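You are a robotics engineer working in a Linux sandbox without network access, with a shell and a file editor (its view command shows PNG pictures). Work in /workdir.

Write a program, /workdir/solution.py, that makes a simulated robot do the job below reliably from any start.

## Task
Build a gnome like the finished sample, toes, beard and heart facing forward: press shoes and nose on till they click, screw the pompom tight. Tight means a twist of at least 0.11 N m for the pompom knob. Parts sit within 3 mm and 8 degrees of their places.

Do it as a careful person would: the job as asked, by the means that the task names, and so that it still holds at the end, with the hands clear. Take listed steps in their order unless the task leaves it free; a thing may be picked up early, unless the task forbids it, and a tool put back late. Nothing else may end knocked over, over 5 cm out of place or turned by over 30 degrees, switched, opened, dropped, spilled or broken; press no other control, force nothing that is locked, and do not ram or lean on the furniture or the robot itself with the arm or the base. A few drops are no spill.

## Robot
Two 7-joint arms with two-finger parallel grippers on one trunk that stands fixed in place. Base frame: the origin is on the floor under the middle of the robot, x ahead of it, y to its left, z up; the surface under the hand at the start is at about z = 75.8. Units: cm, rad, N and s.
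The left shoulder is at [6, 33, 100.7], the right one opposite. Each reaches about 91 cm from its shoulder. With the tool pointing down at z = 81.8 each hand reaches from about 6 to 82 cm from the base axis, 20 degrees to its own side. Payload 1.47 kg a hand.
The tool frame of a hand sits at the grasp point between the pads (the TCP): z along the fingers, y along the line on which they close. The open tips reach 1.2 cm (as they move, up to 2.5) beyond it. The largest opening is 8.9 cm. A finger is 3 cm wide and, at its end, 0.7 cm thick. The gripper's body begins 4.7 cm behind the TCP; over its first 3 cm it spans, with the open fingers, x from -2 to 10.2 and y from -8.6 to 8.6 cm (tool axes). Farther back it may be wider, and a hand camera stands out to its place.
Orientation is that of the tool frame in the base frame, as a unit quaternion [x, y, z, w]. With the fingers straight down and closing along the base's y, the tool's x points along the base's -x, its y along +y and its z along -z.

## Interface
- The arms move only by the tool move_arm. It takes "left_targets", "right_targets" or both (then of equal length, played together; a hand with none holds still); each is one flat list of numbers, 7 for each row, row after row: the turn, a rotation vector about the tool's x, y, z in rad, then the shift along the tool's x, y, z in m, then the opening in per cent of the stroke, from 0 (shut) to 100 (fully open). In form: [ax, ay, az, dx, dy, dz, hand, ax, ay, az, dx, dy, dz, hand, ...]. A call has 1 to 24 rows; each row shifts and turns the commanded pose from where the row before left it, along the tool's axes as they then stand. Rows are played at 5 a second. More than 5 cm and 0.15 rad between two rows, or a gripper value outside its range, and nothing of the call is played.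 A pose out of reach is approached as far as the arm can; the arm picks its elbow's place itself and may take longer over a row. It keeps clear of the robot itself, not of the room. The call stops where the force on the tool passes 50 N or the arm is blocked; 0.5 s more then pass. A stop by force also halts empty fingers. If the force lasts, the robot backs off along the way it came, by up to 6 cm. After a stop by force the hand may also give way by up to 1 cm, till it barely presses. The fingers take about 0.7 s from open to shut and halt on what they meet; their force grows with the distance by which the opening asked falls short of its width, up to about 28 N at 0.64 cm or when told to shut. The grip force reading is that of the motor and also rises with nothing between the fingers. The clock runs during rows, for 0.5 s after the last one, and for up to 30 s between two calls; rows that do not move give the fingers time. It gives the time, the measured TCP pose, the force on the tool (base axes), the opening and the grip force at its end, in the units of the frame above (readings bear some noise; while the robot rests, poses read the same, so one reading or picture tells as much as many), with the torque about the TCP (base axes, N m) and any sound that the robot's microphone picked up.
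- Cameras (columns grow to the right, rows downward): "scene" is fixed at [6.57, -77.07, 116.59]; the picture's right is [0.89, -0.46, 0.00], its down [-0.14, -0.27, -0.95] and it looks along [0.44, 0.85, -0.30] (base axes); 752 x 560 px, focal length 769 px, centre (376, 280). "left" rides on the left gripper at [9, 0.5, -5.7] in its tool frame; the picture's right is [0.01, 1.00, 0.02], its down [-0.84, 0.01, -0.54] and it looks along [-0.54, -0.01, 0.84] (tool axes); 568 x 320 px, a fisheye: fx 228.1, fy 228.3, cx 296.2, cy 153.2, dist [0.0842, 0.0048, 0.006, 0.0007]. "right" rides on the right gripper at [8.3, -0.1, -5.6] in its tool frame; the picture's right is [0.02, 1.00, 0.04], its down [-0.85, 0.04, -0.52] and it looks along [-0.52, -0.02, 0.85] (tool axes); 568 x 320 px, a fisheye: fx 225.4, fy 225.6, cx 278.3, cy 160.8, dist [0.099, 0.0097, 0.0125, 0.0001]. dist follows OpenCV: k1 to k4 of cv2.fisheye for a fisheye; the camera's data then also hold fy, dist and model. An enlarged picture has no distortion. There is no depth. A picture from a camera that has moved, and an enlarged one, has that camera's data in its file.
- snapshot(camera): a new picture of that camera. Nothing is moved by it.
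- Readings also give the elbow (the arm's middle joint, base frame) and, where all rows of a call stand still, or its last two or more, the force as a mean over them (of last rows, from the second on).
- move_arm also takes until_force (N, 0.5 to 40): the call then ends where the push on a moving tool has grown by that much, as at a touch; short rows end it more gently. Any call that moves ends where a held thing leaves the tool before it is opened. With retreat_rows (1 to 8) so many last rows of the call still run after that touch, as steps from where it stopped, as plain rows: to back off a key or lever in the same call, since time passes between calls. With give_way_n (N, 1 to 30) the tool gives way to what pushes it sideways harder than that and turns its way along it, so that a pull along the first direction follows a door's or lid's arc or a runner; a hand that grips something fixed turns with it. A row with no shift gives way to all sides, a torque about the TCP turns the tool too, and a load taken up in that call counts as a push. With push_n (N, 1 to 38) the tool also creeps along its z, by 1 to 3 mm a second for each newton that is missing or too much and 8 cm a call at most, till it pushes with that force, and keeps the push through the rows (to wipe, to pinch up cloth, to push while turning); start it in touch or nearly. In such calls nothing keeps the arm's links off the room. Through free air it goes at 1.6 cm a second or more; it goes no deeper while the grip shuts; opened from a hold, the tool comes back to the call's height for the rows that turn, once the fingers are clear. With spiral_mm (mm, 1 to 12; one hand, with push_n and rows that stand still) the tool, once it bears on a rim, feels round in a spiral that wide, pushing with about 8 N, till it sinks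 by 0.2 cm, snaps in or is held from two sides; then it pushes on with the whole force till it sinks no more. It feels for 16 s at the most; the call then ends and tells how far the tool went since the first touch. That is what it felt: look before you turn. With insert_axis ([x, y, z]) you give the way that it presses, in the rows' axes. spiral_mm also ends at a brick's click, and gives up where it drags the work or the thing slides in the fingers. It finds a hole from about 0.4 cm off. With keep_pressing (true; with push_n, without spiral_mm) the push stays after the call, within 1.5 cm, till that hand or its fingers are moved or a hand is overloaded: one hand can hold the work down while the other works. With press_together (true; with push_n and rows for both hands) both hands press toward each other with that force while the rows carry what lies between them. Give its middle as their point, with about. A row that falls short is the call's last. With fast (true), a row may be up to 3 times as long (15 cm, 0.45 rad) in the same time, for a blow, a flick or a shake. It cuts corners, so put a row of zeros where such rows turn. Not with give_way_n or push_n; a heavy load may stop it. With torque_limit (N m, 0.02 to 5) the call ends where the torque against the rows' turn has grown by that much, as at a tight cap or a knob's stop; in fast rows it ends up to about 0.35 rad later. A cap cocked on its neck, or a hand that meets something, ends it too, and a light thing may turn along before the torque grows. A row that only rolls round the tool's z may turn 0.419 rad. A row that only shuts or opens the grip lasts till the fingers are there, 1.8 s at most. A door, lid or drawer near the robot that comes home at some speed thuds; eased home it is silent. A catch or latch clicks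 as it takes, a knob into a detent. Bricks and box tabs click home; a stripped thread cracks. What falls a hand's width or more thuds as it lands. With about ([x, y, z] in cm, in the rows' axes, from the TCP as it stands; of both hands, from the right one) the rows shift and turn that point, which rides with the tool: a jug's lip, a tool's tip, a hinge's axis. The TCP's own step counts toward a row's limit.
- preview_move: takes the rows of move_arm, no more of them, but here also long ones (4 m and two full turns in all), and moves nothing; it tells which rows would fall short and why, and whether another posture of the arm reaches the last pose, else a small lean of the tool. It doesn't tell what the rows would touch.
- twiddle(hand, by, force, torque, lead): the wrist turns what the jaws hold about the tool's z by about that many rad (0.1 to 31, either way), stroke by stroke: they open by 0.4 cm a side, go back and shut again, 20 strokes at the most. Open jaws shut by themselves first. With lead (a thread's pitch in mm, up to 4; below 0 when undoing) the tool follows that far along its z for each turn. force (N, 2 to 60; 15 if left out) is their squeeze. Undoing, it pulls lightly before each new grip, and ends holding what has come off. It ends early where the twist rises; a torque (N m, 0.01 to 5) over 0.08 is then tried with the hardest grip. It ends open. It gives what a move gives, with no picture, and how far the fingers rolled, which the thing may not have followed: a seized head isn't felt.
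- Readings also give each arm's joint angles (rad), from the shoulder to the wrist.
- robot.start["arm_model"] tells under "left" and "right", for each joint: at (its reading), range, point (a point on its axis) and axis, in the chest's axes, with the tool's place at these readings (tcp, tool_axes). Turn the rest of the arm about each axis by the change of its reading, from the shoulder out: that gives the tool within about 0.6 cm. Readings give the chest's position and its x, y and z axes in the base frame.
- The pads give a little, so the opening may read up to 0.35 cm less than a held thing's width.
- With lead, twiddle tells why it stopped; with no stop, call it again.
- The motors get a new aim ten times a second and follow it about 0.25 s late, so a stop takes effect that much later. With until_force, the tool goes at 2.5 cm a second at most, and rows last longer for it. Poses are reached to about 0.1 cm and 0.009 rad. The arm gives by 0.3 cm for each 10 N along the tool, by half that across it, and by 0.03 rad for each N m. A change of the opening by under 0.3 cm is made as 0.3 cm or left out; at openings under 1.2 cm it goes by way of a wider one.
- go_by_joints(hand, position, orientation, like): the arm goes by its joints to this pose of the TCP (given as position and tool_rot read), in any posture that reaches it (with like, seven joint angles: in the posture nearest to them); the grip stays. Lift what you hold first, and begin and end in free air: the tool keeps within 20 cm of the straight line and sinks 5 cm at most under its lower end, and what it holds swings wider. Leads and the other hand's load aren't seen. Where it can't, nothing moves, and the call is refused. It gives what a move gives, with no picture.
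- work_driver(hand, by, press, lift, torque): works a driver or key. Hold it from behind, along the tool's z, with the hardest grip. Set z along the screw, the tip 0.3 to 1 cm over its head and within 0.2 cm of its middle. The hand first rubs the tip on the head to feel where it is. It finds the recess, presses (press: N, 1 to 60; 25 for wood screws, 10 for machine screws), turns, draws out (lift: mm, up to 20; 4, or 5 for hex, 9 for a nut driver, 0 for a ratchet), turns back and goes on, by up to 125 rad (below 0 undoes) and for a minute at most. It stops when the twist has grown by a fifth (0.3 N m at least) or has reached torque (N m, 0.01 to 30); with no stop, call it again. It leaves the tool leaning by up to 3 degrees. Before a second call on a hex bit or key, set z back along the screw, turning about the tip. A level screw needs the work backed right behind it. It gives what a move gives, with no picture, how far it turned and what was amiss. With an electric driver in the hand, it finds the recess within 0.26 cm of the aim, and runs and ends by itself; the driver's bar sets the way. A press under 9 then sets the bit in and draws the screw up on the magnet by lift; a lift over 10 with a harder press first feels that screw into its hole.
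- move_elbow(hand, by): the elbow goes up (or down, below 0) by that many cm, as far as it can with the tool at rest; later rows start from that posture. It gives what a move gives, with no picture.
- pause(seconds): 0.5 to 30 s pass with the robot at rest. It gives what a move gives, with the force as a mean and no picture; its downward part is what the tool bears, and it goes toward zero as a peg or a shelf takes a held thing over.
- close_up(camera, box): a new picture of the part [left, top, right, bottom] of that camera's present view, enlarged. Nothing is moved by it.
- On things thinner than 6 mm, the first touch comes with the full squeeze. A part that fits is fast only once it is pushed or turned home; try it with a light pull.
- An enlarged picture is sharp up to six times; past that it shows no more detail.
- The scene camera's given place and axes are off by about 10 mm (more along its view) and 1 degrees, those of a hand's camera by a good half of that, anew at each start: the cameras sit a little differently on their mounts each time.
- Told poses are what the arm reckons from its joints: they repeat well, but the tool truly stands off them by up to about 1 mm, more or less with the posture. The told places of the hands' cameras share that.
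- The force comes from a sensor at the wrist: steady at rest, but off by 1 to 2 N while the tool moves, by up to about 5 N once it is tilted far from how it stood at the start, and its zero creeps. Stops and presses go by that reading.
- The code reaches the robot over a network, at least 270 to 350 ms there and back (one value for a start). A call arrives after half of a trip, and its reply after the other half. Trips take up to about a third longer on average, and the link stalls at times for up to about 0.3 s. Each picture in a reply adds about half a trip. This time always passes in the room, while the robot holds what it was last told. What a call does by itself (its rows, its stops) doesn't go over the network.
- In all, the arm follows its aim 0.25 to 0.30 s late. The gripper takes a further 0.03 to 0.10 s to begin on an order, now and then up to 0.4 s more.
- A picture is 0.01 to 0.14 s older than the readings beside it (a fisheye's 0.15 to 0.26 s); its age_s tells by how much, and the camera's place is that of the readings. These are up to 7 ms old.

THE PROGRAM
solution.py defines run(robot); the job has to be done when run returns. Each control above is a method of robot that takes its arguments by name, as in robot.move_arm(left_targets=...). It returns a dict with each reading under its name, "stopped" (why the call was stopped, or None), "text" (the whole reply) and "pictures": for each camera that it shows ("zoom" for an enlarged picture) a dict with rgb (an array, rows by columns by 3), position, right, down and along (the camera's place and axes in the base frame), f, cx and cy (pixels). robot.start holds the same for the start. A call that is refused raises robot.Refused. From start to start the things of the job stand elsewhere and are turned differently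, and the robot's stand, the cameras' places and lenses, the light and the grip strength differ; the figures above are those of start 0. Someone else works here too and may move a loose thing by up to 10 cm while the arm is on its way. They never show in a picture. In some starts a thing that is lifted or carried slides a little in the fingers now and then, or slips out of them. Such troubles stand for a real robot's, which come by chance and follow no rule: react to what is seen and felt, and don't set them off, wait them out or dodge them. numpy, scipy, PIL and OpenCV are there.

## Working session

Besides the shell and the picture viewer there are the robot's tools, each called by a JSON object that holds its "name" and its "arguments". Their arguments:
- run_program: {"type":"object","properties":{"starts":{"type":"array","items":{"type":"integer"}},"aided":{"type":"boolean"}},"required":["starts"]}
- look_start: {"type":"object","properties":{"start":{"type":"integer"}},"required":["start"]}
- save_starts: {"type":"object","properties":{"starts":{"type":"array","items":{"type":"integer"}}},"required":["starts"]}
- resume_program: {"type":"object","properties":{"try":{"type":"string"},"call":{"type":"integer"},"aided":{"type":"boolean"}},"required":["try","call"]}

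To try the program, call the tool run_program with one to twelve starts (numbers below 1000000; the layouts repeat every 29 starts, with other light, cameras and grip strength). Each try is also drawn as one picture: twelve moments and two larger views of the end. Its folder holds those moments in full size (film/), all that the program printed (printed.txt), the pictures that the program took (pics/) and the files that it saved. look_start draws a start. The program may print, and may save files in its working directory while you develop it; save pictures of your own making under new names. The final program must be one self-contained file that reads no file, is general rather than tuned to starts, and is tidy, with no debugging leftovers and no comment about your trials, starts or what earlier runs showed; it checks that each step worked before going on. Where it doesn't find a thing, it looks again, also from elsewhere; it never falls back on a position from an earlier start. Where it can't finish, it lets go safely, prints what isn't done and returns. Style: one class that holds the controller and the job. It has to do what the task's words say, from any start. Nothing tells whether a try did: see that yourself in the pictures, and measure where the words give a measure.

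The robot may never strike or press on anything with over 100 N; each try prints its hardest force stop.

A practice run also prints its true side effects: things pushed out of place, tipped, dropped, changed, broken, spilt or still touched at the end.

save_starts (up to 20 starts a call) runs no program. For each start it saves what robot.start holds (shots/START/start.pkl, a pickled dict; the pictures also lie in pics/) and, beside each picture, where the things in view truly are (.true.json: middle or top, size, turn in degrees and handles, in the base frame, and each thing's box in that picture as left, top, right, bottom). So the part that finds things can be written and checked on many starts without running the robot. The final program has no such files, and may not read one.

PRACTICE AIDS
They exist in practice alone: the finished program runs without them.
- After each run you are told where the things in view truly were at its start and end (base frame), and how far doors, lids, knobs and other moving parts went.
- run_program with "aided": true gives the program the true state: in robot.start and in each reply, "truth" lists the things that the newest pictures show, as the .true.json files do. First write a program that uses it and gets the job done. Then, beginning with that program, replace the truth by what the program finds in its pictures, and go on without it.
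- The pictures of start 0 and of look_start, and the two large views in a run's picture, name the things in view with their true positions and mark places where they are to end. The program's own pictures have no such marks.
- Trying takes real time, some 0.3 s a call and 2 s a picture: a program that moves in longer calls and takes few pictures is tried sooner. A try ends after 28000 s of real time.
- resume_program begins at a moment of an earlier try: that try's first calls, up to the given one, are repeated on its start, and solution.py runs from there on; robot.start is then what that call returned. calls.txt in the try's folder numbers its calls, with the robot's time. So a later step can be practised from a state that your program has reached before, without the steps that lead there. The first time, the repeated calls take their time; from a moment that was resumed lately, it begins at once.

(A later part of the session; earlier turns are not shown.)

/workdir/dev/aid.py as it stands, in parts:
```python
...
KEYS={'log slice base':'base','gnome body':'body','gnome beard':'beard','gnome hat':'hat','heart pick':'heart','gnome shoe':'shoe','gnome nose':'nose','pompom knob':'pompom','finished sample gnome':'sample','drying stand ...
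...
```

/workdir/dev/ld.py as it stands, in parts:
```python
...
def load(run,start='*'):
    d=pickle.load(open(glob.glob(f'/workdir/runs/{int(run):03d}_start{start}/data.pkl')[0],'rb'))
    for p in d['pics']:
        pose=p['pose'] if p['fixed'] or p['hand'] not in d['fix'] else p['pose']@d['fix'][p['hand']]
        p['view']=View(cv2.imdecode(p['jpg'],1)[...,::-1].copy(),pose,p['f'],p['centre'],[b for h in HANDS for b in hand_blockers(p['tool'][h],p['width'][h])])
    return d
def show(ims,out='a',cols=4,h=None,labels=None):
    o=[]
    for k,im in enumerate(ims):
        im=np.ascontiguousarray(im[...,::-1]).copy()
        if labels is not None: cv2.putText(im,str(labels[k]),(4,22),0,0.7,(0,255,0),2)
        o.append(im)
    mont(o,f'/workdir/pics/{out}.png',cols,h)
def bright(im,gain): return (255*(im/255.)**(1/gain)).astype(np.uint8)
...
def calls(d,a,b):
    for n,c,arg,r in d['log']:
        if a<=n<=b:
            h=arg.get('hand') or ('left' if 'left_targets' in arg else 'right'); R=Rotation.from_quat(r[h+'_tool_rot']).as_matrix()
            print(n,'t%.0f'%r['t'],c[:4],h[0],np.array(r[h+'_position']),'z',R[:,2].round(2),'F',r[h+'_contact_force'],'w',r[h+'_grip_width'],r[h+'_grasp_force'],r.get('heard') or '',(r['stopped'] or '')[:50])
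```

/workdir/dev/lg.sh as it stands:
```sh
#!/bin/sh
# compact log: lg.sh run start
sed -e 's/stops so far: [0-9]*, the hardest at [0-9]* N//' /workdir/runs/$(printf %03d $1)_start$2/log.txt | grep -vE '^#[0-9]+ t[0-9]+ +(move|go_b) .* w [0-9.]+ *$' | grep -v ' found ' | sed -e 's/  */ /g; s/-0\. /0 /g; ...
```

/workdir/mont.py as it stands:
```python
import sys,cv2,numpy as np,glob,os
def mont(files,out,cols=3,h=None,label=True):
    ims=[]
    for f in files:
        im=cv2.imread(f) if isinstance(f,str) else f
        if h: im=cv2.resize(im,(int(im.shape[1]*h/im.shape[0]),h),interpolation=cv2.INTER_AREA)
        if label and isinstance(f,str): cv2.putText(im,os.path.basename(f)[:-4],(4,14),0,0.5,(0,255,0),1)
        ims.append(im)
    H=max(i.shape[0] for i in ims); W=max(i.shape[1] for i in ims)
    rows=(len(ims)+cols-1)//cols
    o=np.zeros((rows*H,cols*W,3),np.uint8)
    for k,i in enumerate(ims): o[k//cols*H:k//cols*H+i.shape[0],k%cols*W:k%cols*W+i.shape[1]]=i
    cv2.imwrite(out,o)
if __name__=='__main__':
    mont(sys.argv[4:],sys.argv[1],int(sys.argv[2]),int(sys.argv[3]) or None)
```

{"name": "run_program", "arguments": {"starts": [292,294,295,296,297,298,299,300,301,302], "aided": true}}

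```text
start 292: the program ran to its end; ended at 1633 s after 1025 calls; force stops 0; side effects: none; picture: runs/013_start292/film.png
truly, at the start (base frame, cm): log slice base middle [42.3, -12.8, 86.3], turned -85.0 degrees; gnome body middle [38.8, 5.2, 78.9], turned 128.0 degrees; gnome beard middle [50.9, 11.0, 81.5], turned -97.0 degrees; gnome hat middle [33.6, -27.9, 80.0], turned 123.0 degrees; heart pick middle [45.6, -1.1, 76.2], turned -105.0 degrees; gnome shoe middle [27.4, -34.6, 76.6], turned -170.0 degrees; gnome shoe middle [40.4, 10.8, 76.6], turned -115.0 degrees; gnome nose middle [30.5, -12.7, 76.6], turned 82.0 degrees; pompom knob middle [31.8, -4.9, 76.9], turned -105.0 degrees; loose rose head middle [57.4, -24.2, 77.8], turned -49.0 degrees; finished sample gnome middle [51.7, 26.8, 87.1], turned -86.0 degrees; small wooden heart middle [60.0, -11.0, 76.5], turned 84.0 degrees; drying stand middle [50.7, 8.5, 79.7], turned -97.0 degrees; sample sign middle [39.4, 30.2, 77.6], turned -84.0 degrees; loose rose head middle [62.9, -33.7, 77.8], turned -113.0 degrees; small wooden heart middle [66.5, -17.1, 76.5], turned 80.0 degrees
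truly, at the end (base frame, cm): log slice base middle [41.2, -19.0, 86.3], turned -75.0 degrees; gnome body middle [41.2, -18.9, 81.1], turned -81.0 degrees; gnome beard middle [41.7, -18.6, 83.5], turned 125.0 degrees; gnome hat middle [41.3, -18.8, 91.4], turned -100.0 degrees; heart pick middle [41.7, -24.6, 82.1], turned -82.0 degrees; gnome shoe middle [35.7, -18.3, 78.8], turned -72.0 degrees; gnome shoe middle [36.7, -22.2, 78.8], turned -73.0 degrees; gnome nose middle [44.6, -16.6, 85.9], turned -55.0 degrees; pompom knob middle [41.3, -18.9, 97.1], turned 35.0 degrees; sample sign middle [39.4, 30.2, 77.6], turned -84.0 degrees; spare floral wire middle [46.3, -51.1, 75.9]; finished sample gnome middle [51.7, 26.8, 87.1], turned -86.0 degrees; heat tool switch middle [57.2, 54.6, 81.1], slid to -0.0 (shut 0.0, open 1.3); craft heat tool middle [58.6, 52.0, 78.3], turned -62.0 degrees
truly, parts that move: heat tool switch slides from 0 (shut) to 13 (open) mm: -0 at the start, -0 to -0 on the way, -0 at the end
shoe1: the base is not where it was
heart: the heart slipped out
the gnome is built

start 294: the program ran to its end; ended at 1646 s after 1071 calls; force stops 0; side effects: gnome heart on the floor; picture: runs/013_start294/film.png
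truly, at the start (base frame, cm): log slice base middle [38.9, -27.7, 87.3], turned -99.0 degrees; gnome body middle [43.2, -3.8, 79.9], turned -66.0 degrees; gnome beard middle [49.5, 14.5, 82.5], turned -84.0 degrees; gnome hat middle [51.6, -21.9, 81.0], turned 147.0 degrees; heart pick middle [38.1, 9.0, 77.2], turned -15.0 degrees; gnome shoe middle [50.5, -12.2, 77.6], turned -65.0 degrees; gnome shoe middle [34.6, -5.0, 77.6], turned 24.0 degrees; gnome nose middle [42.9, -10.4, 77.6], turned -51.0 degrees; pompom knob middle [35.1, -13.0, 78.0], turned -102.0 degrees; drying stand middle [49.8, 12.0, 80.7], turned -84.0 degrees; loose rose head middle [64.9, -24.8, 78.8], turned -111.0 degrees; finished sample gnome middle [51.6, 33.8, 88.1], turned -85.0 degrees; loose rose head middle [61.7, -16.7, 78.8], turned -23.0 degrees; spare floral wire middle [62.8, -45.7, 77.0]; sample sign middle [37.6, 37.2, 78.6], turned -127.0 degrees; loose rose head middle [68.7, -38.1, 78.8], turned -141.0 degrees
truly, at the end (base frame, cm): log slice base middle [38.9, -27.9, 87.3], turned -98.0 degrees; gnome body middle [39.1, -27.8, 82.1], turned -176.0 degrees; gnome beard middle [38.5, -27.7, 84.5], turned -98.0 degrees; gnome hat middle [51.6, -21.9, 81.0], turned 147.0 degrees; heart pick middle [1.9, -34.8, 1.2], turned 130.0 degrees; gnome shoe middle [33.5, -29.1, 79.8], turned -98.0 degrees; gnome shoe middle [34.1, -25.1, 79.8], turned -97.0 degrees; gnome nose middle [35.0, -27.2, 86.9], turned -98.0 degrees; pompom knob middle [35.1, -13.0, 78.0], turned -102.0 degrees; sample sign middle [37.6, 37.2, 78.6], turned -127.0 degrees; finished sample gnome middle [51.6, 33.8, 88.1], turned -85.0 degrees; heat tool switch middle [48.5, 60.5, 82.1], slid to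 0.0 (shut 0.0, open 1.3); craft heat tool middle [47.3, 57.8, 79.3], turned -114.0 degrees
truly, parts that move: heat tool switch slides from 0 (shut) to 13 (open) mm: 0 at the start, 0 to 0 on the way, 0 at the end
heart: the heart slipped out
heart: the heart does not go on
heart: the heart is not where it was
heart: cannot find: heart
too many surveys

start 295: the program ran to its end; ended at 1391 s after 866 calls; force stops 0; side effects: none; picture: runs/013_start295/film.png
truly, at the start (base frame, cm): log slice base middle [53.3, -4.3, 87.0], turned -84.0 degrees; gnome body middle [43.0, -11.4, 79.5], turned 174.0 degrees; gnome beard middle [54.2, 24.2, 82.2], turned -75.0 degrees; gnome hat middle [52.3, -27.5, 80.7], turned -158.0 degrees; heart pick middle [42.6, 15.1, 76.8], turned 131.0 degrees; gnome shoe middle [58.6, 11.5, 77.3], turned -76.0 degrees; gnome shoe middle [42.7, -29.3, 77.3], turned -14.0 degrees; gnome nose middle [46.6, -39.7, 77.3], turned -179.0 degrees; pompom knob middle [40.7, 1.5, 77.6], turned -161.0 degrees; sample sign middle [39.5, 30.7, 78.2], turned -84.0 degrees; loose rose head middle [70.5, -23.3, 78.4], turned -63.0 degrees; small wooden heart middle [68.2, -2.2, 77.1], turned 55.0 degrees; drying stand middle [54.6, 21.7, 80.3], turned -82.0 degrees; finished sample gnome middle [50.5, 38.3, 87.8], turned -93.0 degrees; loose rose head middle [76.4, -15.0, 78.4], turned -15.0 degrees; hot glue stick middle [71.3, 3.6, 77.1], turned 72.0 degrees
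truly, at the end (base frame, cm): log slice base middle [53.6, -3.6, 87.0], turned -81.0 degrees; gnome body middle [53.7, -3.4, 81.7], turned 41.0 degrees; gnome beard middle [53.6, -4.0, 84.2], turned -7.0 degrees; gnome hat middle [53.7, -3.4, 92.0], turned -36.0 degrees; heart pick middle [53.9, -9.2, 82.8], turned 58.0 degrees; gnome shoe middle [48.9, -6.3, 79.5], turned -81.0 degrees; gnome shoe middle [48.2, -2.3, 79.5], turned -81.0 degrees; gnome nose middle [53.2, -7.5, 86.5], turned -7.0 degrees; pompom knob middle [53.7, -3.5, 97.8], turned -57.0 degrees; finished sample gnome middle [50.5, 38.3, 87.8], turned -93.0 degrees; sample sign middle [39.5, 30.7, 78.2], turned -84.0 degrees; heat tool switch middle [52.8, 58.5, 81.8], slid to -0.0 (shut 0.0, open 1.3); craft heat tool middle [50.7, 56.3, 78.9], turned -133.0 degrees
truly, parts that move: heat tool switch slides from 0 (shut) to 13 (open) mm: -0 at the start, -0 to -0 on the way, -0 at the end
heart: missed the heart
heart: the heart does not sit right
the gnome is built

start 296: the program ran to its end; ended at 1284 s after 805 calls; force stops 0; side effects: none; picture: runs/013_start296/film.png
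truly, at the start (base frame, cm): log slice base middle [44.8, -19.9, 87.3], turned -78.0 degrees; gnome body middle [47.8, -40.6, 79.9], turned -143.0 degrees; gnome beard middle [48.8, 8.5, 82.5], turned -109.0 degrees; gnome hat middle [32.3, -32.7, 81.0], turned 60.0 degrees; heart pick middle [48.0, -6.2, 77.2], turned -121.0 degrees; gnome shoe middle [39.5, 8.3, 77.6], turned 63.0 degrees; gnome shoe middle [32.5, -46.0, 77.6], turned -29.0 degrees; gnome nose middle [34.8, 3.5, 77.6], turned 62.0 degrees; pompom knob middle [33.4, -26.9, 77.9], turned 85.0 degrees; drying stand middle [48.0, 6.2, 80.7], turned -109.0 degrees; pliers middle [60.8, 7.3, 77.6], turned 78.0 degrees; finished sample gnome middle [51.5, 22.1, 88.1], turned -81.0 degrees; loose rose head middle [59.3, -38.1, 78.8], turned -124.0 degrees; loose rose head middle [62.4, -49.5, 78.8], turned -124.0 degrees; small wooden heart middle [65.8, -15.2, 77.5], turned 51.0 degrees; spare floral wire middle [60.2, -63.4, 77.0]
truly, at the end (base frame, cm): log slice base middle [44.8, -20.5, 87.3], turned -76.0 degrees; gnome body middle [45.0, -20.3, 82.1], turned -158.0 degrees; gnome beard middle [44.4, -20.5, 84.5], turned -76.0 degrees; gnome hat middle [44.9, -20.4, 92.4], turned -1.0 degrees; heart pick middle [45.1, -26.2, 83.1], turned -78.0 degrees; gnome shoe middle [40.3, -23.5, 79.8], turned -76.0 degrees; gnome shoe middle [39.4, -19.6, 79.8], turned -78.0 degrees; gnome nose middle [41.0, -21.4, 86.9], turned 104.0 degrees; pompom knob middle [44.9, -20.3, 98.1], turned -131.0 degrees; heat tool switch middle [51.2, 53.7, 82.1], slid to 0.0 (shut 0.0, open 1.3); sample sign middle [38.4, 27.1, 78.6], turned -97.0 degrees; craft heat tool middle [53.3, 51.6, 79.3], turned -45.0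 degrees; finished sample gnome middle [51.5, 22.1, 88.1], turned -81.0 degrees
truly, parts that move: heat tool switch slides from 0 (shut) to 13 (open) mm: 0 at the start, 0 to 0 on the way, 0 at the end
heart: the heart slipped out
the gnome is built

start 297: the program ran to its end; ended at 1502 s after 942 calls; force stops 0; side effects: none; picture: runs/013_start297/film.png
truly, at the start (base frame, cm): log slice base middle [51.3, 3.8, 87.3], turned -94.0 degrees; gnome body middle [43.0, -15.7, 79.9], turned 105.0 degrees; gnome beard middle [48.0, 25.9, 82.6], turned -108.0 degrees; gnome hat middle [56.8, -22.9, 81.0], turned 172.0 degrees; heart pick middle [36.7, 19.4, 77.2], turned 169.0 degrees; gnome shoe middle [50.9, -12.1, 77.7], turned -64.0 degrees; gnome shoe middle [34.7, 30.4, 77.7], turned 25.0 degrees; gnome nose middle [56.8, -11.1, 77.6], turned 85.0 degrees; pompom knob middle [39.2, 0.1, 78.0], turned -48.0 degrees; finished sample gnome middle [46.8, 45.2, 88.1], turned -67.0 degrees; drying stand middle [47.3, 23.5, 80.7], turned -108.0 degrees; sample sign middle [31.9, 44.7, 78.6], turned -60.0 degrees; pliers middle [62.1, 31.8, 77.7], turned 135.0 degrees; loose rose head middle [68.8, -9.7, 78.8], turned -97.0 degrees; loose rose head middle [68.5, -18.6, 78.8], turned -93.0 degrees; loose rose head middle [71.6, 0.5, 78.8], turned -26.0 degrees
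truly, at the end (base frame, cm): log slice base middle [51.4, 3.8, 87.3], turned -95.0 degrees; gnome body middle [51.6, 3.9, 82.1], turned 17.0 degrees; gnome beard middle [51.8, 4.5, 84.6], turned 155.0 degrees; gnome hat middle [51.7, 3.9, 92.4], turned 7.0 degrees; heart pick middle [50.4, -1.5, 83.2], turned 93.0 degrees; gnome shoe middle [46.2, 2.3, 79.9], turned -96.0 degrees; gnome shoe middle [46.5, 6.3, 79.9], turned -94.0 degrees; gnome nose middle [53.3, 7.6, 86.9], turned -25.0 degrees; pompom knob middle [51.6, 3.9, 98.2], turned 47.0 degrees; sample sign middle [31.9, 44.7, 78.6], turned -60.0 degrees; finished sample gnome middle [46.8, 45.2, 88.1], turned -67.0 degrees; heat tool switch middle [37.9, 70.6, 82.1], slid to 0.0 (shut 0.0, open 1.3); craft heat tool middle [39.2, 67.9, 79.3], turned -65.0 degrees; drying stand middle [47.3, 23.5, 80.7], turned -108.0 degrees
truly, parts that move: heat tool switch slides from 0 (shut) to 13 (open) mm: 0 at the start, 0 to 0 on the way, 0 at the end
heart: the heart does not sit right
heart: the heart does not sit right
hat: stopped in row 6 (right hand): the held thing left the tool; the commanded pose is now the measured one
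hat: the hat slipped out
the gnome is built

start 298: the program ran to its end; ended at 390 s after 233 calls; force stops 0; side effects: gnome body is still touched; picture: runs/013_start298/film.png
truly, at the start (base frame, cm): log slice base middle [64.4, -5.0, 85.8], turned -117.0 degrees; gnome body middle [59.0, -25.7, 78.4], turned 103.0 degrees; gnome beard middle [72.7, 15.3, 81.0], turned -109.0 degrees; gnome hat middle [50.5, -30.7, 79.5], turned 90.0 degrees; heart pick middle [60.6, 14.6, 75.7], turned -176.0 degrees; gnome shoe middle [53.4, -23.3, 76.1], turned -55.0 degrees; gnome shoe middle [52.4, -10.4, 76.1], turned 14.0 degrees; gnome nose middle [56.3, -39.9, 76.1], turned 59.0 degrees; pompom knob middle [57.6, -16.5, 76.5], turned -40.0 degrees; sample sign middle [64.2, 26.6, 77.1], turned -78.0 degrees
truly, at the end (base frame, cm): log slice base middle [64.4, -5.0, 85.8], turned -117.0 degrees; gnome body middle [59.9, -26.9, 83.9], turned 100.0 degrees; gnome beard middle [72.7, 15.3, 81.0], turned -109.0 degrees; gnome hat middle [50.1, -37.4, 79.5], turned 90.0 degrees; heart pick middle [60.6, 14.6, 75.7], turned -176.0 degrees; gnome shoe middle [58.9, -4.4, 78.3], turned -116.0 degrees; gnome shoe middle [60.7, -0.8, 78.3], turned -117.0 degrees; gnome nose middle [56.3, -39.9, 76.1], turned 59.0 degrees; pompom knob middle [57.6, -16.5, 76.5], turned -40.0 degrees; loose rose head middle [78.5, -28.9, 77.3], turned -121.0 degrees; loose rose head middle [79.6, -39.6, 77.3], turned 164.0 degrees; small wooden heart middle [80.1, -15.3, 76.0], turned 23.0 degrees; loose rose head middle [84.6, -21.9, 77.3], turned -60.0 degrees; spare floral wire middle [69.2, -50.6, 75.5]; small wooden heart middle [88.1, -9.1, 76.0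], turned 68.0 degrees; hot glue stick middle [84.3, -3.0, 75.9], turned 91.0 degrees
truly, parts that move: heat tool switch slides from 0 (shut) to 13 (open) mm: 0 at the start, 0 to 0 on the way, 0 at the end
body: the base is not where it was
body: the body is not in the hand as it should be
body: the body is not in the hand as it should be
body: the body is not in the hand as it should be
body: the body is not in the hand as it should be
body: the body is not in the hand as it should be
not done: body, nose, beard, heart, hat, pompom

start 299: the program ran to its end; ended at 1155 s after 748 calls; force stops 0; side effects: none; picture: runs/013_start299/film.png
truly, at the start (base frame, cm): log slice base middle [57.8, -3.2, 86.2], turned -72.0 degrees; gnome body middle [69.8, -42.3, 78.7], turned -124.0 degrees; gnome beard middle [53.6, 17.4, 81.4], turned -59.0 degrees; gnome hat middle [58.1, -26.4, 79.9], turned 136.0 degrees; heart pick middle [44.4, 11.0, 76.0], turned 154.0 degrees; gnome shoe middle [51.6, -25.2, 76.5], turned -88.0 degrees; gnome shoe middle [47.0, 5.2, 76.5], turned 7.0 degrees; gnome nose middle [43.3, -6.8, 76.5], turned -177.0 degrees; pompom knob middle [57.5, -16.3, 76.8], turned 110.0 degrees; finished sample gnome middle [49.0, 29.6, 87.0], turned -60.0 degrees; sample sign middle [36.6, 28.2, 77.4], turned -53.0 degrees; drying stand middle [54.8, 15.2, 79.5], turned -62.0 degrees; small wooden heart middle [70.4, -7.9, 76.3], turned 92.0 degrees; loose rose head middle [72.9, -23.3, 77.6], turned -84.0 degrees; hot glue stick middle [74.8, -0.1, 76.3], turned 80.0 degrees; pliers middle [65.3, 19.4, 76.5], turned 111.0 degrees
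truly, at the end (base frame, cm): log slice base middle [58.0, -3.4, 86.2], turned -71.0 degrees; gnome body middle [58.2, -3.3, 80.9], turned -119.0 degrees; gnome beard middle [57.6, -3.5, 83.4], turned -70.0 degrees; gnome hat middle [58.2, -3.3, 91.2], turned 79.0 degrees; heart pick middle [58.8, -9.1, 82.0], turned 113.0 degrees; gnome shoe middle [53.8, -6.9, 78.7], turned -71.0 degrees; gnome shoe middle [52.5, -3.1, 78.7], turned -71.0 degrees; gnome nose middle [54.4, -4.7, 85.7], turned -70.0 degrees; pompom knob middle [58.1, -3.3, 97.0], turned -25.0 degrees; heat tool switch middle [48.8, 52.8, 81.0], slid to -0.0 (shut 0.0, open 1.3); sample sign middle [36.6, 28.2, 77.4], turned -53.0 degrees; finished sample gnome middle [49.0, 29.6, 87.0], turned -60.0 degrees; craft heat tool middle [50.8, 50.6, 78.1], turned -47.0 degrees
truly, parts that move: heat tool switch slides from 0 (shut) to 13 (open) mm: -0 at the start, -0 to -0 on the way, -0 at the end
body: missed the body
the gnome is built

start 300: the program ran to its end; ended at 793 s after 487 calls; force stops 0; side effects: none; picture: runs/013_start300/film.png
truly, at the start (base frame, cm): log slice base middle [67.7, 6.3, 87.3], turned 12.0 degrees; gnome body middle [63.5, -25.7, 79.9], turned -126.0 degrees; gnome beard middle [66.7, 24.2, 82.6], turned -102.0 degrees; gnome hat middle [68.7, -14.2, 81.0], turned -21.0 degrees; heart pick middle [53.3, -7.5, 77.2], turned 66.0 degrees; gnome shoe middle [57.0, -13.4, 77.7], turned -33.0 degrees; gnome shoe middle [77.1, -11.9, 77.7], turned 30.0 degrees; gnome nose middle [54.4, 26.1, 77.6], turned -81.0 degrees; pompom knob middle [71.9, -19.4, 78.0], turned 141.0 degrees; sample sign middle [49.1, 38.0, 78.6], turned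 -83.0 degrees; finished sample gnome middle [59.6, 43.9, 88.1], turned -67.0 degrees; drying stand middle [66.9, 21.7, 80.7], turned -89.0 degrees
truly, at the end (base frame, cm): log slice base middle [67.7, 6.3, 87.3], turned 12.0 degrees; gnome body middle [63.5, -25.7, 79.9], turned -126.0 degrees; gnome beard middle [66.7, 24.2, 82.6], turned -102.0 degrees; gnome hat middle [68.7, -14.2, 81.0], turned -21.0 degrees; heart pick middle [53.3, -7.5, 77.2], turned 66.0 degrees; gnome shoe middle [57.0, -13.4, 77.7], turned -33.0 degrees; gnome shoe middle [64.9, -5.8, 77.7], turned -135.0 degrees; gnome nose middle [54.4, 26.1, 77.6], turned -81.0 degrees; pompom knob middle [71.9, -19.4, 78.0], turned 141.0 degrees; sample sign middle [49.1, 38.0, 78.6], turned -83.0 degrees; finished sample gnome middle [59.6, 43.9, 88.1], turned -67.0 degrees
truly, parts that move: heat tool switch slides from 0 (shut) to 13 (open) mm: 0 at the start, 0 to 0 on the way, 0 at the end
shoe1: it found no way there; nothing moved
shoe1: it found no way there; nothing moved
shoe1: it found no way there; nothing moved
shoe1: it found no way there; nothing moved
too many surveys

start 301: the program ran to its end; ended at 832 s after 529 calls; force stops 0; side effects: none; picture: runs/013_start301/film.png
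truly, at the start (base frame, cm): log slice base middle [67.9, -11.4, 87.6], turned 180.0 degrees; gnome body middle [48.7, -33.6, 80.2], turned -94.0 degrees; gnome beard middle [77.2, 8.5, 82.8], turned -107.0 degrees; gnome hat middle [58.3, -47.0, 81.3], turned 121.0 degrees; heart pick middle [58.7, 9.9, 77.5], turned 177.0 degrees; gnome shoe middle [55.8, -12.1, 77.9], turned -155.0 degrees; gnome shoe middle [56.6, -2.9, 77.9], turned 35.0 degrees; gnome nose middle [58.9, -21.7, 77.9], turned -80.0 degrees; pompom knob middle [64.3, 4.8, 78.3], turned -64.0 degrees; sample sign middle [64.5, 30.3, 78.9], turned -109.0 degrees
truly, at the end (base frame, cm): log slice base middle [67.9, -11.4, 87.6], turned -179.0 degrees; gnome body middle [68.1, -11.6, 82.4], turned -7.0 degrees; gnome beard middle [77.2, 8.5, 82.8], turned -107.0 degrees; gnome hat middle [58.3, -47.0, 81.3], turned 121.0 degrees; heart pick middle [58.7, 9.9, 77.5], turned 177.0 degrees; gnome shoe middle [65.9, -6.3, 80.1], turned 178.0 degrees; gnome shoe middle [69.9, -6.3, 80.1], turned 178.0 degrees; gnome nose middle [58.9, -21.7, 77.9], turned -80.0 degrees; pompom knob middle [64.3, 4.8, 78.3], turned -64.0 degrees
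truly, parts that move: heat tool switch slides from 0 (shut) to 13 (open) mm: 0 at the start, 0 to 0 on the way, 0 at the end
nose: no hand can move the nose
nose: no hand can move the nose
nose: no hand can move the nose
nose: no hand can move the nose
too many surveys

start 302: the program ran to its end; ended at 1356 s after 869 calls; force stops 0; side effects: none; picture: runs/013_start302/film.png
truly, at the start (base frame, cm): log slice base middle [56.0, -4.2, 86.2], turned 98.0 degrees; gnome body middle [54.3, -33.4, 78.8], turned 150.0 degrees; gnome beard middle [52.1, 18.4, 81.4], turned -64.0 degrees; gnome hat middle [64.8, -39.0, 79.9], turned -8.0 degrees; heart pick middle [43.7, 14.9, 76.1], turned -5.0 degrees; gnome shoe middle [40.9, 0.7, 76.6], turned 13.0 degrees; gnome shoe middle [58.7, -18.2, 76.6], turned -95.0 degrees; gnome nose middle [37.8, 11.1, 76.5], turned -102.0 degrees; pompom knob middle [52.8, -15.6, 76.9], turned -30.0 degrees; drying stand middle [53.3, 16.2, 79.6], turned -64.0 degrees; finished sample gnome middle [47.3, 32.5, 87.0], turned -74.0 degrees; sample sign middle [37.1, 27.8, 77.5], turned -58.0 degrees; pliers middle [63.4, 22.0, 76.6], turned 103.0 degrees; small wooden heart middle [68.6, -4.2, 76.4], turned 49.0 degrees; hot glue stick middle [71.2, 11.7, 76.3], turned 111.0 degrees; loose rose head middle [73.2, -22.8, 77.7], turned -70.0 degrees
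truly, at the end (base frame, cm): log slice base middle [55.9, -4.1, 86.2], turned 98.0 degrees; gnome body middle [55.7, -4.2, 81.0], turned -137.0 degrees; gnome beard middle [56.3, -4.1, 83.4], turned 98.0 degrees; gnome hat middle [64.8, -39.0, 79.9], turned -8.0 degrees; heart pick middle [49.0, -30.7, 76.1], turned 126.0 degrees; gnome shoe middle [61.3, -5.4, 78.8], turned 98.0 degrees; gnome shoe middle [60.7, -1.5, 78.8], turned 98.0 degrees; gnome nose middle [59.8, -3.6, 85.8], turned 98.0 degrees; pompom knob middle [52.8, -15.6, 76.9], turned -30.0 degrees; finished sample gnome middle [47.3, 32.5, 87.0], turned -74.0 degrees; heat tool switch middle [46.6, 59.3, 81.0], slid to -0.0 (shut 0.0, open 1.3); sample sign middle [37.1, 27.8, 77.5], turned -58.0 degrees; craft heat tool middle [45.1, 56.8, 78.2], turned -120.0 degrees
truly, parts that move: heat tool switch slides from 0 (shut) to 13 (open) mm: -0 at the start, -0 to -0 on the way, -0 at the end
shoe1: it found no way there; nothing moved
shoe1: missed the shoe
heart: the heart does not go on
heart: the heart slipped out
too many surveys
```

```bash
cd /workdir/dev; ./lg.sh 13 292 | awk '/== pompom/,0' | cut -c1-120; echo; ./lg.sh 13 296 | awk '/== pompom/,0' | tail -14 | cut -c1-120
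```

```text
#849 t1336 == pompom
#857 t1350 fit92 pompom None [31.7 -4.84 75.5] 135.0 d [0.18 0.12 -0.16] [0 0 0.] sup 1.00 len 19 err [-0.1 0.1 0]
#861 t1357 grip l [31.68 -4.84 78.34] F [-0.4, -0.9, -0.2] tw 0.03 w 2.93 G 27.7 tilt -0
#862 t1357 fit93 pompom left [31.69 -4.82 75.53] 135.3 d [0.02 0 0.03] [0 0 0.3] sup 0.99 len 7 err [-0.1 0.1 -0.1]
#878 t1390 feed 0.28:0 0.58:0 0.59:8 0.60:17 0.60:23
#883 t1396 fit94 base None [41.15 -18.74 75.64] -174.2 d [0.22 0.05 -0.05] [0.1 -0.1 0.1] sup 0.64 len 108 err [0.1 0.1 
#884 t1396 fit95 pompom left [41.21 -18.5 99.28] 125.9 d [0.01 0 0.01] [0.1 -0.5 0.1] sup 0.99 len 7 err [-0.1 0 0]
#889 t1403 fit96 pompom left [41.1 -18.7 97.83] -98.0 d [-0.01 0.01 0.01] [-0.4 -0.4 0.1] sup 1.00 len 10 err [-0.1 -0.1
#889 t1403 fit97 base None [41.15 -18.62 75.62] -174.2 d [-0.01 -0.13 -0.01] [0 0 -0.] sup 0.91 len 10 err [0.1 0.2 0] -
#894 t1411 feed 0.16:-0 0.35:-0 0.40:2 0.42:4 h 1.06
#896 t1412 fit98 pompom left [41.16 -18.54 97.38] -97.7 d [0.06 0 0.01] [0 0 0.1] sup 0.99 len 7 err [0 0 -0.]
#899 t1417 feed 0.18:0 0.30:3 h 1.21
#901 t1419 fit99 pompom left [41.29 -18.48 97.69] -97.9 d [-0.01 -0.01 -0.03] [0.2 -0.2 -0.1] sup 1.00 len 7 err [-0.1 -
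#905 t1424 feed 0.23:-0 0.37:2 0.45:4 h 1.08
#907 t1426 fit100 pompom left [41.09 -18.55 97.5] -97.7 d [-0.03 0.01 0] [-0.2 -0.2 0.3] sup 0.99 len 7 err [-0.1 0 0]
#912 t1432 feed 0.23:-0 0.36:-0 0.49:2 0.50:5 h 1.02
#914 t1433 fit101 pompom left [41.32 -18.62 97.41] -98.2 d [-0.02 0.01 0.02] [-0.3 -0.1 -0.1] sup 0.99 len 7 err [-0.1 0
#918 t1438 feed 0.25:0 0.32:2 0.32:5 h 1.17
#920 t1439 fit102 pompom left [41.21 -18.39 97.56] -97.2 d [0.05 -0.02 0.04] [0.5 0 1.] sup 0.99 len 7 err [0 -0.1 0]
#928 t1449 feed 0.10:-0 0.33:-0 0.42:1 0.77:-1 0.77:1 h 0.71
#929 t1453 spin 4.18 l [41.18 -18.7 99.13] F [3.0, 0.5, 3.0] tw 0.04 w 2.93
#935 t1464 grip l [41.16 -18.6 98.99] F [1.8, -1.6, -0.3] tw 0.02 w 2.93 G 27.7 tilt -1
#936 t1469 spin 4.41 l [41.07 -18.72 98.83] F [-0.1, -1.0, 3.5] tw 0.04 w 2.93
#943 t1480 grip l [41.19 -18.58 98.53] F [1.4, -1.3, -0.2] tw 0.02 w 2.93 G 28.2 tilt -1
#944 t1484 spin 4.41 l [41.06 -18.72 98.38] F [0.6, -4.1, 2.4] tw 0.04 w 2.93
#950 t1495 grip l [41.2 -18.57 98.08] F [-0.4, 0.6, -0.4] tw 0.03 w 2.88 G 27.6 tilt -1
#951 t1499 spin 4.40 l [41.02 -18.75 97.94] F [0.1, -3.8, 2.0] tw 0.04 w 2.88
#957 t1510 grip l [41.17 -18.59 97.57] F [1.3, -1.4, -0.3] tw 0.01 w 2.84 G 27.9 tilt -1
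#958 t1514 spin 4.40 l [41.08 -18.72 97.4] F [0.7, -3.2, 2.2] tw 0.04 w 2.84
#965 t1526 grip l [41.18 -18.6 97.1] F [0.6, 0.2, -0.6] tw 0.04 w 2.88 G 28.4 tilt -1
#966 t1530 spin 4.38 l [41.09 -18.72 96.95] F [0.6, -2.4, 2.5] tw 0.04 w 2.88
#972 t1539 grip l [41.2 -18.56 96.7] F [0.8, -1.1, -0.9] tw 0.02 w 2.84 G 27.9 tilt -1
#973 t1543 spin 4.38 l [41.09 -18.7 96.57] F [0.6, -3.1, 2.3] tw 0.03 w 2.84
#979 t1554 grip l [41.18 -18.52 96.19] F [1.5, -0.5, -0.4] tw 0.02 w 2.84 G 27.8 tilt -1
#980 t1559 spin 4.38 l [41.07 -18.69 96.15] F [0.3, -1.5, 2.7] tw 0.05 w 2.84
#987 t1571 grip l [41.19 -18.57 95.8] F [1.2, -0.8, 1.3] tw 0.03 w 2.97 G 27.8 tilt -1
#988 t1574 move l [41.22 -18.71 95.83] F [1.4, -0.5, 0.2] tw 0.02 w 2.97 stopped in row 7 (left hand): the torque grew b
#988 t1574 spin 4.38 l [41.22 -18.71 95.83] F [1.4, -0.5, 0.2] tw 0.02 w 2.97
#991 t1578 feed 0.01:8 0.02:16 0.03:24
#992 t1579 spin 0.07 l [41.23 -18.72 95.83] F [0.3, 0.9, 3.0] tw 0.06 w 2.97
#993 t1581 spin 0.07 l [41.23 -18.74 95.83] F [0.7, -0.2, 3.3] tw 0.04 w 2.97
#994 t1582 spin 0.07 l [41.23 -18.75 95.84] F [1.0, 0.1, 3.5] tw 0.03 w 2.97
#995 t1584 spin 0.07 l [41.23 -18.76 95.84] F [0.3, -1.0, 3.0] tw 0.02 w 2.97
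#996 t1585 spin 0.07 l [41.22 -18.75 95.84] F [0.4, -0.9, 2.9] tw 0.03 w 2.97
#997 t1587 spin 0.07 l [41.21 -18.73 95.84] F [0.6, -0.2, 3.1] tw 0.02 w 2.97
#998 t1588 spin 0.07 l [41.22 -18.76 95.84] F [0.2, 0.3, 3.4] tw 0.05 w 2.97
#999 t1590 spin 0.07 l [41.21 -18.74 95.85] F [0.0, 0.2, 3.3] tw 0.06 w 2.97
#1000 t1591 spin 0.07 l [41.21 -18.75 95.85] F [-0.8, 0.7, 2.8] tw 0.04 w 2.97
#1001 t1593 spin 0.07 l [41.2 -18.73 95.85] F [0.0, -1.1, 2.4] tw 0.06 w 2.93
#1002 t1594 spin 0.07 l [41.2 -18.74 95.85] F [-1.1, 0.8, 2.9] tw 0.07 w 2.93
#1003 t1596 spin 0.07 l [41.19 -18.73 95.85] F [-1.3, 0.8, 2.9] tw 0.07 w 2.93
#1004 t1597 move l [41.22 -18.85 95.85] F [0.2, -1.0, 0.0] tw 0.03 w 2.93 stopped in row 2 (left hand): the torque grew 
#1004 t1597 spin 1.19 l [41.22 -18.85 95.85] F [0.2, -1.0, 0.0] tw 0.03 w 2.93
#1007 t1600 feed 0.01:8 0.02:17 0.02:25
#1008 t1602 spin 0.07 l [41.23 -18.82 95.87] F [-2.0, -1.9, 3.8] tw 0.34 w 2.93
#1015 t1610 fit103 base None [41.22 -18.9 75.59] -165.6 d [-0.03 0.29 -0.03] [0.1 0 8.6] sup 0.71 len 152 err [0 0.1 0] 
#1015 t1610 fit104 pompom base [41.21 -18.86 95.77] -89.2 d [-0.01 -0.01 -0.02] [0 0 -0.] sup 1.00 len 18 err [-0.1 -0.1
#1025 t1633 end

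#770 t1226 spin 4.39 l [45.02 -19.76 97.88] F [2.7, -1.7, 1.4] tw 0.01 w 2.88
#777 t1236 grip l [45.07 -19.61 97.8] F [1.2, 0.3, 0.0] tw -0.01 w 2.88 G 25.1 tilt 1
#778 t1240 move l [45.09 -19.91 97.68] F [-0.2, -0.7, 0.2] tw -0.00 w 2.84 stopped in row 9 (left hand): the torque grew
#778 t1240 spin 4.39 l [45.09 -19.91 97.68] F [-0.2, -0.7, 0.2] tw -0.00 w 2.84
#781 t1243 feed 0.01:7 0.02:16 0.03:24
#782 t1244 spin 0.07 l [45.1 -19.87 97.67] F [0.5, 0.1, 3.9] tw 0.10 w 2.84
#783 t1246 spin 0.07 l [45.07 -19.86 97.66] F [0.2, -0.2, 2.6] tw 0.08 w 2.88
#784 t1247 spin 0.07 l [45.08 -19.83 97.65] F [0.3, -0.6, 2.5] tw 0.11 w 2.88
#785 t1249 spin 0.07 l [45.1 -19.79 97.63] F [0.7, -1.1, 2.4] tw 0.16 w 2.88
#786 t1250 spin 0.07 l [45.11 -19.78 97.62] F [0.8, 0.8, 3.3] tw 0.17 w 2.88
#787 t1252 spin 0.07 l [45.12 -19.77 97.6] F [1.0, 2.2, 2.8] tw 0.18 w 2.88
#794 t1260 fit86 base None [45.1 -19.92 76.59] -166.5 d [0 0.24 0.12] [0 0.1 1.8] sup 0.64 len 127 err [0.1 0.1 0] -0
#794 t1260 fit87 pompom base [45.09 -19.88 96.73] -95.5 d [-0.06 0.02 -0.05] [0 0 0.] sup 1.00 len 19 err [0 0 0.]
#805 t1284 end
```

```bash
cd /workdir/dev; cat >> ld.py <<'E'
def story(d,names,tol=0.25,ytol=2.5):
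    """changes of the true places over the pictures"""
    last={}
    for p in d['pics']:
        o=''
        for t in p['truth'] or []:
            k=KEYS.get(t['name'])
            if k in names and 'size' in t:
                if k not in last or np.linalg.norm(np.subtract(t['centre'],last[k]['centre']))>tol or abs((t['yaw']-last[k]['yaw']+180)%360-180)>ytol:
                    last[k]=t; o+=' %s%s %.0f'%(k,t['centre'],t['yaw'])
        if o: print(p['tag'],o)
E
cat > t_s.py <<'E'
exec(open('ld.py').read())
for s in [292,295,296,297,299]:
    d=load(13,s); n=d['marks'][-1][0]; d['pics']=[p for p in d['pics'] if int(p['tag'][1:])>n-30]; print(s,n); story(d,['base','body','beard','hat','heart'])
E
OMP_NUM_THREADS=1 python t_s.py;  for s in 295 297 299; do ./lg.sh 13 $s | awk '/== pompom/,0' | grep -E 'spin|move' | sed -e 's/ t[0-9]* / /; s/F .*tw/tw/; s/ w .*//; s/[lr] \[[^ ]* [^ ]* / /'| tr '\n' ';'; echo; done
```

```text
292 849
#820  base[41.1, -18.8, 86.3] -85 body[41.1, -18.7, 81.1] -80 beard[40.6, -18.8, 83.5] -84 hat[44.1, -17.9, 103.5] -8 heart[40.8, -24.3, 82.1] -91
#822  hat[41.2, -18.8, 103.5] -9
#825  hat[41.1, -18.6, 102.2] -9
#844  hat[41.2, -18.6, 91.4] -9
#880  heart[40.7, -24.6, 82.1] -92
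#1012  base[41.2, -19.0, 86.3] -75 beard[41.7, -18.5, 83.5] 125 hat[41.3, -18.8, 91.4] -100 heart[41.7, -24.5, 82.1] -82
295 724
#696  base[53.2, -4.3, 87.0] -84 body[53.2, -4.2, 81.7] -44 beard[52.8, -4.3, 84.2] -84 hat[56.0, -3.2, 104.2] -46 heart[53.1, -10.1, 82.8] 96
#698  hat[53.2, -4.3, 104.2] -46
#701  hat[53.2, -4.2, 102.9] -46
#719  base[53.3, -4.5, 87.0] -80 body[53.3, -4.3, 81.7] 42 beard[53.4, -5.0, 84.2] -6 hat[53.3, -4.4, 92.0] -35 heart[53.7, -10.2, 82.9] 62
#763  heart[53.6, -10.2, 82.9] 59
296 673
#645  base[44.9, -19.9, 87.3] -77 body[45.1, -19.7, 82.1] -159 beard[44.5, -20.0, 84.5] -77 hat[42.3, -21.2, 104.5] -2 heart[45.3, -25.4, 83.1] -79
#647  hat[44.9, -19.7, 104.5] -2
#650  hat[45.1, -19.8, 103.1] -2
#669  hat[45.0, -19.9, 92.4] -2
#791  heart[45.5, -25.6, 83.1] -77
297 785
#757  base[51.4, 3.8, 87.3] -94 body[51.6, 3.9, 82.1] 23 beard[51.0, 3.9, 84.6] -93 hat[51.6, 3.8, 103.9] -106 heart[50.4, -1.7, 83.2] 95
#760  hat[51.5, 3.7, 103.0] -106
#779  hat[51.6, 3.8, 92.4] -112
#932  body[51.6, 3.8, 82.1] 16 beard[51.8, 4.4, 84.5] 154 hat[51.7, 3.7, 92.4] 6 heart[50.0, -1.5, 83.2] 92
299 613
#584  base[57.9, -3.3, 86.2] -71 body[58.1, -3.2, 80.9] -119 beard[57.5, -3.4, 83.4] -70 hat[57.9, -3.4, 103.4] 79 heart[59.0, -9.0, 82.0] 111
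#587  hat[58.0, -3.1, 102.1] 79
#608  hat[58.1, -3.1, 91.2] 80
#737  heart[58.8, -9.2, 82.0] 113
#775 spin 4.26  99.93] tw 0.00;#783 spin 4.50  99.64] tw 0.01;#791 spin 4.52  99.31] tw -0.01;#798 spin 4.51  98.86] tw 0.01;#805 spin 4.52  98.57] tw 0.01;#813 spin 4.50  98.21] tw -0.00;#821 spin 4.51  97.94] tw -0.00;#829 spin 4.50  97.56] tw -0.02;#836 move  97.18] tw -0.09;#836 spin 4.50  97.18] tw -0.09;#842 spin 0.07  97.19] tw 0.11;#843 spin 0.07  97.18] tw 0.05;#844 spin 0.07  97.18] tw 0.05;#845 spin 0.07  97.18] tw 0.10;#846 spin 0.07  97.17] tw 0.15;#847 spin 0.07  97.17] tw 0.16;#848 spin 0.07  97.16] tw 0.17;#849 spin 0.07  97.16] tw 0.17;#850 spin 0.07  97.16] tw 0.14;#851 spin 0.07  97.16] tw 0.19;
#838 spin 4.19  99.76] tw 0.02;#846 spin 4.46  99.41] tw 0.02;#853 spin 4.44  99.04] tw -0.01;#861 spin 4.44  98.74] tw -0.01;#868 spin 4.44  98.42] tw 0.02;#875 spin 4.43  97.79] tw 0.02;#883 spin 4.44  97.47] tw 0.02;#891 spin 4.42  97.23] tw 0.04;#899 move  97.05] tw -0.01;#899 spin 4.43  97.05] tw -0.01;#904 spin 0.07  97.04] tw 0.02;#905 spin 0.07  97.04] tw 0.02;#906 spin 0.07  97.04] tw 0.03;#907 spin 0.07  97.04] tw 0.03;#908 spin 0.07  97.04] tw 0.03;#909 spin 0.07  97.04] tw 0.04;#910 spin 0.07  97.04] tw 0.02;#911 spin 0.07  97.03] tw 0.03;#912 spin 0.07  97.03] tw 0.03;#913 spin 0.07  97.03] tw 0.05;#914 spin 0.07  97.03] tw 0.02;#915 spin 0.07  97.03] tw 0.03;#916 move  97.09] tw -0.02;#916 spin 2.55  97.09] tw -0.02;#921 spin 0.07  97.09] tw 0.07;#922 spin 0.07  97.09] tw 0.14;#923 spin 0.07  97.09] tw 0.09;#924 spin 0.07  97.09] tw 0.17;#925 spin 0.07  97.1] tw 0.15;#926 spin 0.07  97.1] tw 0.12;#927 spin 0.07  97.1] tw 0.15;#928 spin 0.07  97.11] tw 0.24;
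#660 spin 4.22  99.2] tw 0.01;#667 spin 4.41  98.88] tw 0.02;#674 spin 4.42  98.57] tw 0.01;#682 spin 4.41  98.29] tw 0.02;#690 spin 4.41  97.9] tw 0.01;#697 spin 4.41  97.48] tw -0.01;#705 spin 4.41  97.16] tw 0.01;#713 spin 4.41  96.71] tw 0.01;#720 move  96.39] tw -0.06;#720 spin 4.40  96.39] tw -0.06;#725 spin 0.07  96.38] tw 0.13;#726 spin 0.07  96.38] tw 0.01;#727 spin 0.07  96.37] tw 0.14;#728 spin 0.07  96.34] tw 0.05;#729 spin 0.07  96.34] tw 0.12;#730 spin 0.07  96.33] tw 0.09;#731 spin 0.07  96.33] tw 0.03;#732 spin 0.07  96.32] tw 0.11;#733 spin 0.07  96.3] tw 0.20;
```

```bash
cd /workdir/dev; cat > t_s.py <<'E'
exec(open('ld.py').read())
d=load(13,295); calls(d,702,718)
for s,a,b in((292,988,988),(292,1004,1004),(297,899,899),(297,916,916),(299,720,720)):
    d=load(13,s)
    for n,c,arg,r in d['log']:
        if a<=n<=b: print(r['stopped'][:150],r.get('heard'))
ims=[];lab=[]
for s,tags in ((295,(696,701,719)),(292,(880,1012,1014)),(297,(779,932,934))):
    d=load(13,s)
    for p in d['pics']:
        if int(p['tag'][1:]) in tags: ims.append(bright(p['view'].rgb,1.2)); lab.append(f"{s} {p['tag']}")
show(ims,cols=3,h=380,labels=lab)
E
OMP_NUM_THREADS=1 python t_s.py
```

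```text
703 t1108 move r [ 53.14  -4.07 104.57] z [ 0.02 -0.03 -1.  ] F [1.2, 0.3, -0.7] w 4.21 27.7  
704 t1109 move r [ 53.15  -4.05 104.44] z [ 0.02 -0.03 -1.  ] F [1.3, 0.7, -0.9] w 4.21 27.5  
705 t1110 move r [ 53.14  -4.06 104.22] z [ 0.02 -0.03 -1.  ] F [1.3, 0.6, -0.5] w 4.21 27.5  
706 t1111 move r [ 53.16  -4.03 104.  ] z [ 0.02 -0.03 -1.  ] F [1.5, 0.7, -0.5] w 4.21 27.8  
707 t1112 move r [ 53.14  -4.05 103.9 ] z [ 0.02 -0.03 -1.  ] F [1.3, 0.8, -0.5] w 4.21 28.2  
708 t1113 move r [ 53.17  -4.05 103.63] z [ 0.02 -0.03 -1.  ] F [1.2, 0.4, -0.4] w 4.21 28.2  
709 t1117 move r [53.17 -4.03 94.99] z [ 0.02 -0.03 -1.  ] F [1.5, 0.4, -0.5] w 4.21 27.1  
710 t1118 move r [53.19 -4.03 94.78] z [ 0.02 -0.03 -1.  ] F [1.4, 0.5, -0.5] w 4.21 27.7  
711 t1120 move r [53.18 -4.04 94.68] z [ 0.02 -0.03 -1.  ] F [1.3, 0.8, -0.8] w 4.21 26.7  
712 t1121 move r [53.13 -4.07 94.46] z [ 0.02 -0.03 -1.  ] F [2.0, 1.0, -0.7] w 4.21 27.1  
713 t1122 move r [53.13 -4.08 94.26] z [ 0.02 -0.03 -1.  ] F [1.7, 0.3, 0.4] w 4.21 27.1  
714 t1123 move r [53.14 -4.07 94.26] z [ 0.02 -0.03 -1.  ] F [0.5, -0.1, 3.2] w 4.21 27.2  
715 t1124 move r [53.17 -4.09 94.28] z [ 0.02 -0.04 -1.  ] F [2.8, -1.2, 2.2] w 4.13 26.2  
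716 t1126 move r [53.09 -4.01 94.18] z [ 0.02 -0.04 -1.  ] F [1.0, 0.5, 0.0] w 4.91 0.1  
717 t1129 move r [ 53.14  -4.07 106.46] z [ 0.02 -0.03 -1.  ] F [1.4, 1.0, -0.1] w 4.91 0.1  
718 t1130 move r [ 50.31  -5.14 106.43] z [ 0.02 -0.04 -1.  ] F [1.2, 0.7, -0.2] w 4.91 0.0  
stopped in row 7 (left hand): the torque grew by the amount asked; the commanded pose is now the measured one None
stopped in row 2 (left hand): the torque grew by the amount asked; the commanded pose is now the measured one None
stopped in row 4 (right hand): the torque grew by the amount asked; the commanded pose is now the measured one None
stopped in row 2 (right hand): the torque grew by the amount asked; the commanded pose is now the measured one None
stopped in row 8 (right hand): the torque grew by the amount asked; the commanded pose is now the measured one None
```

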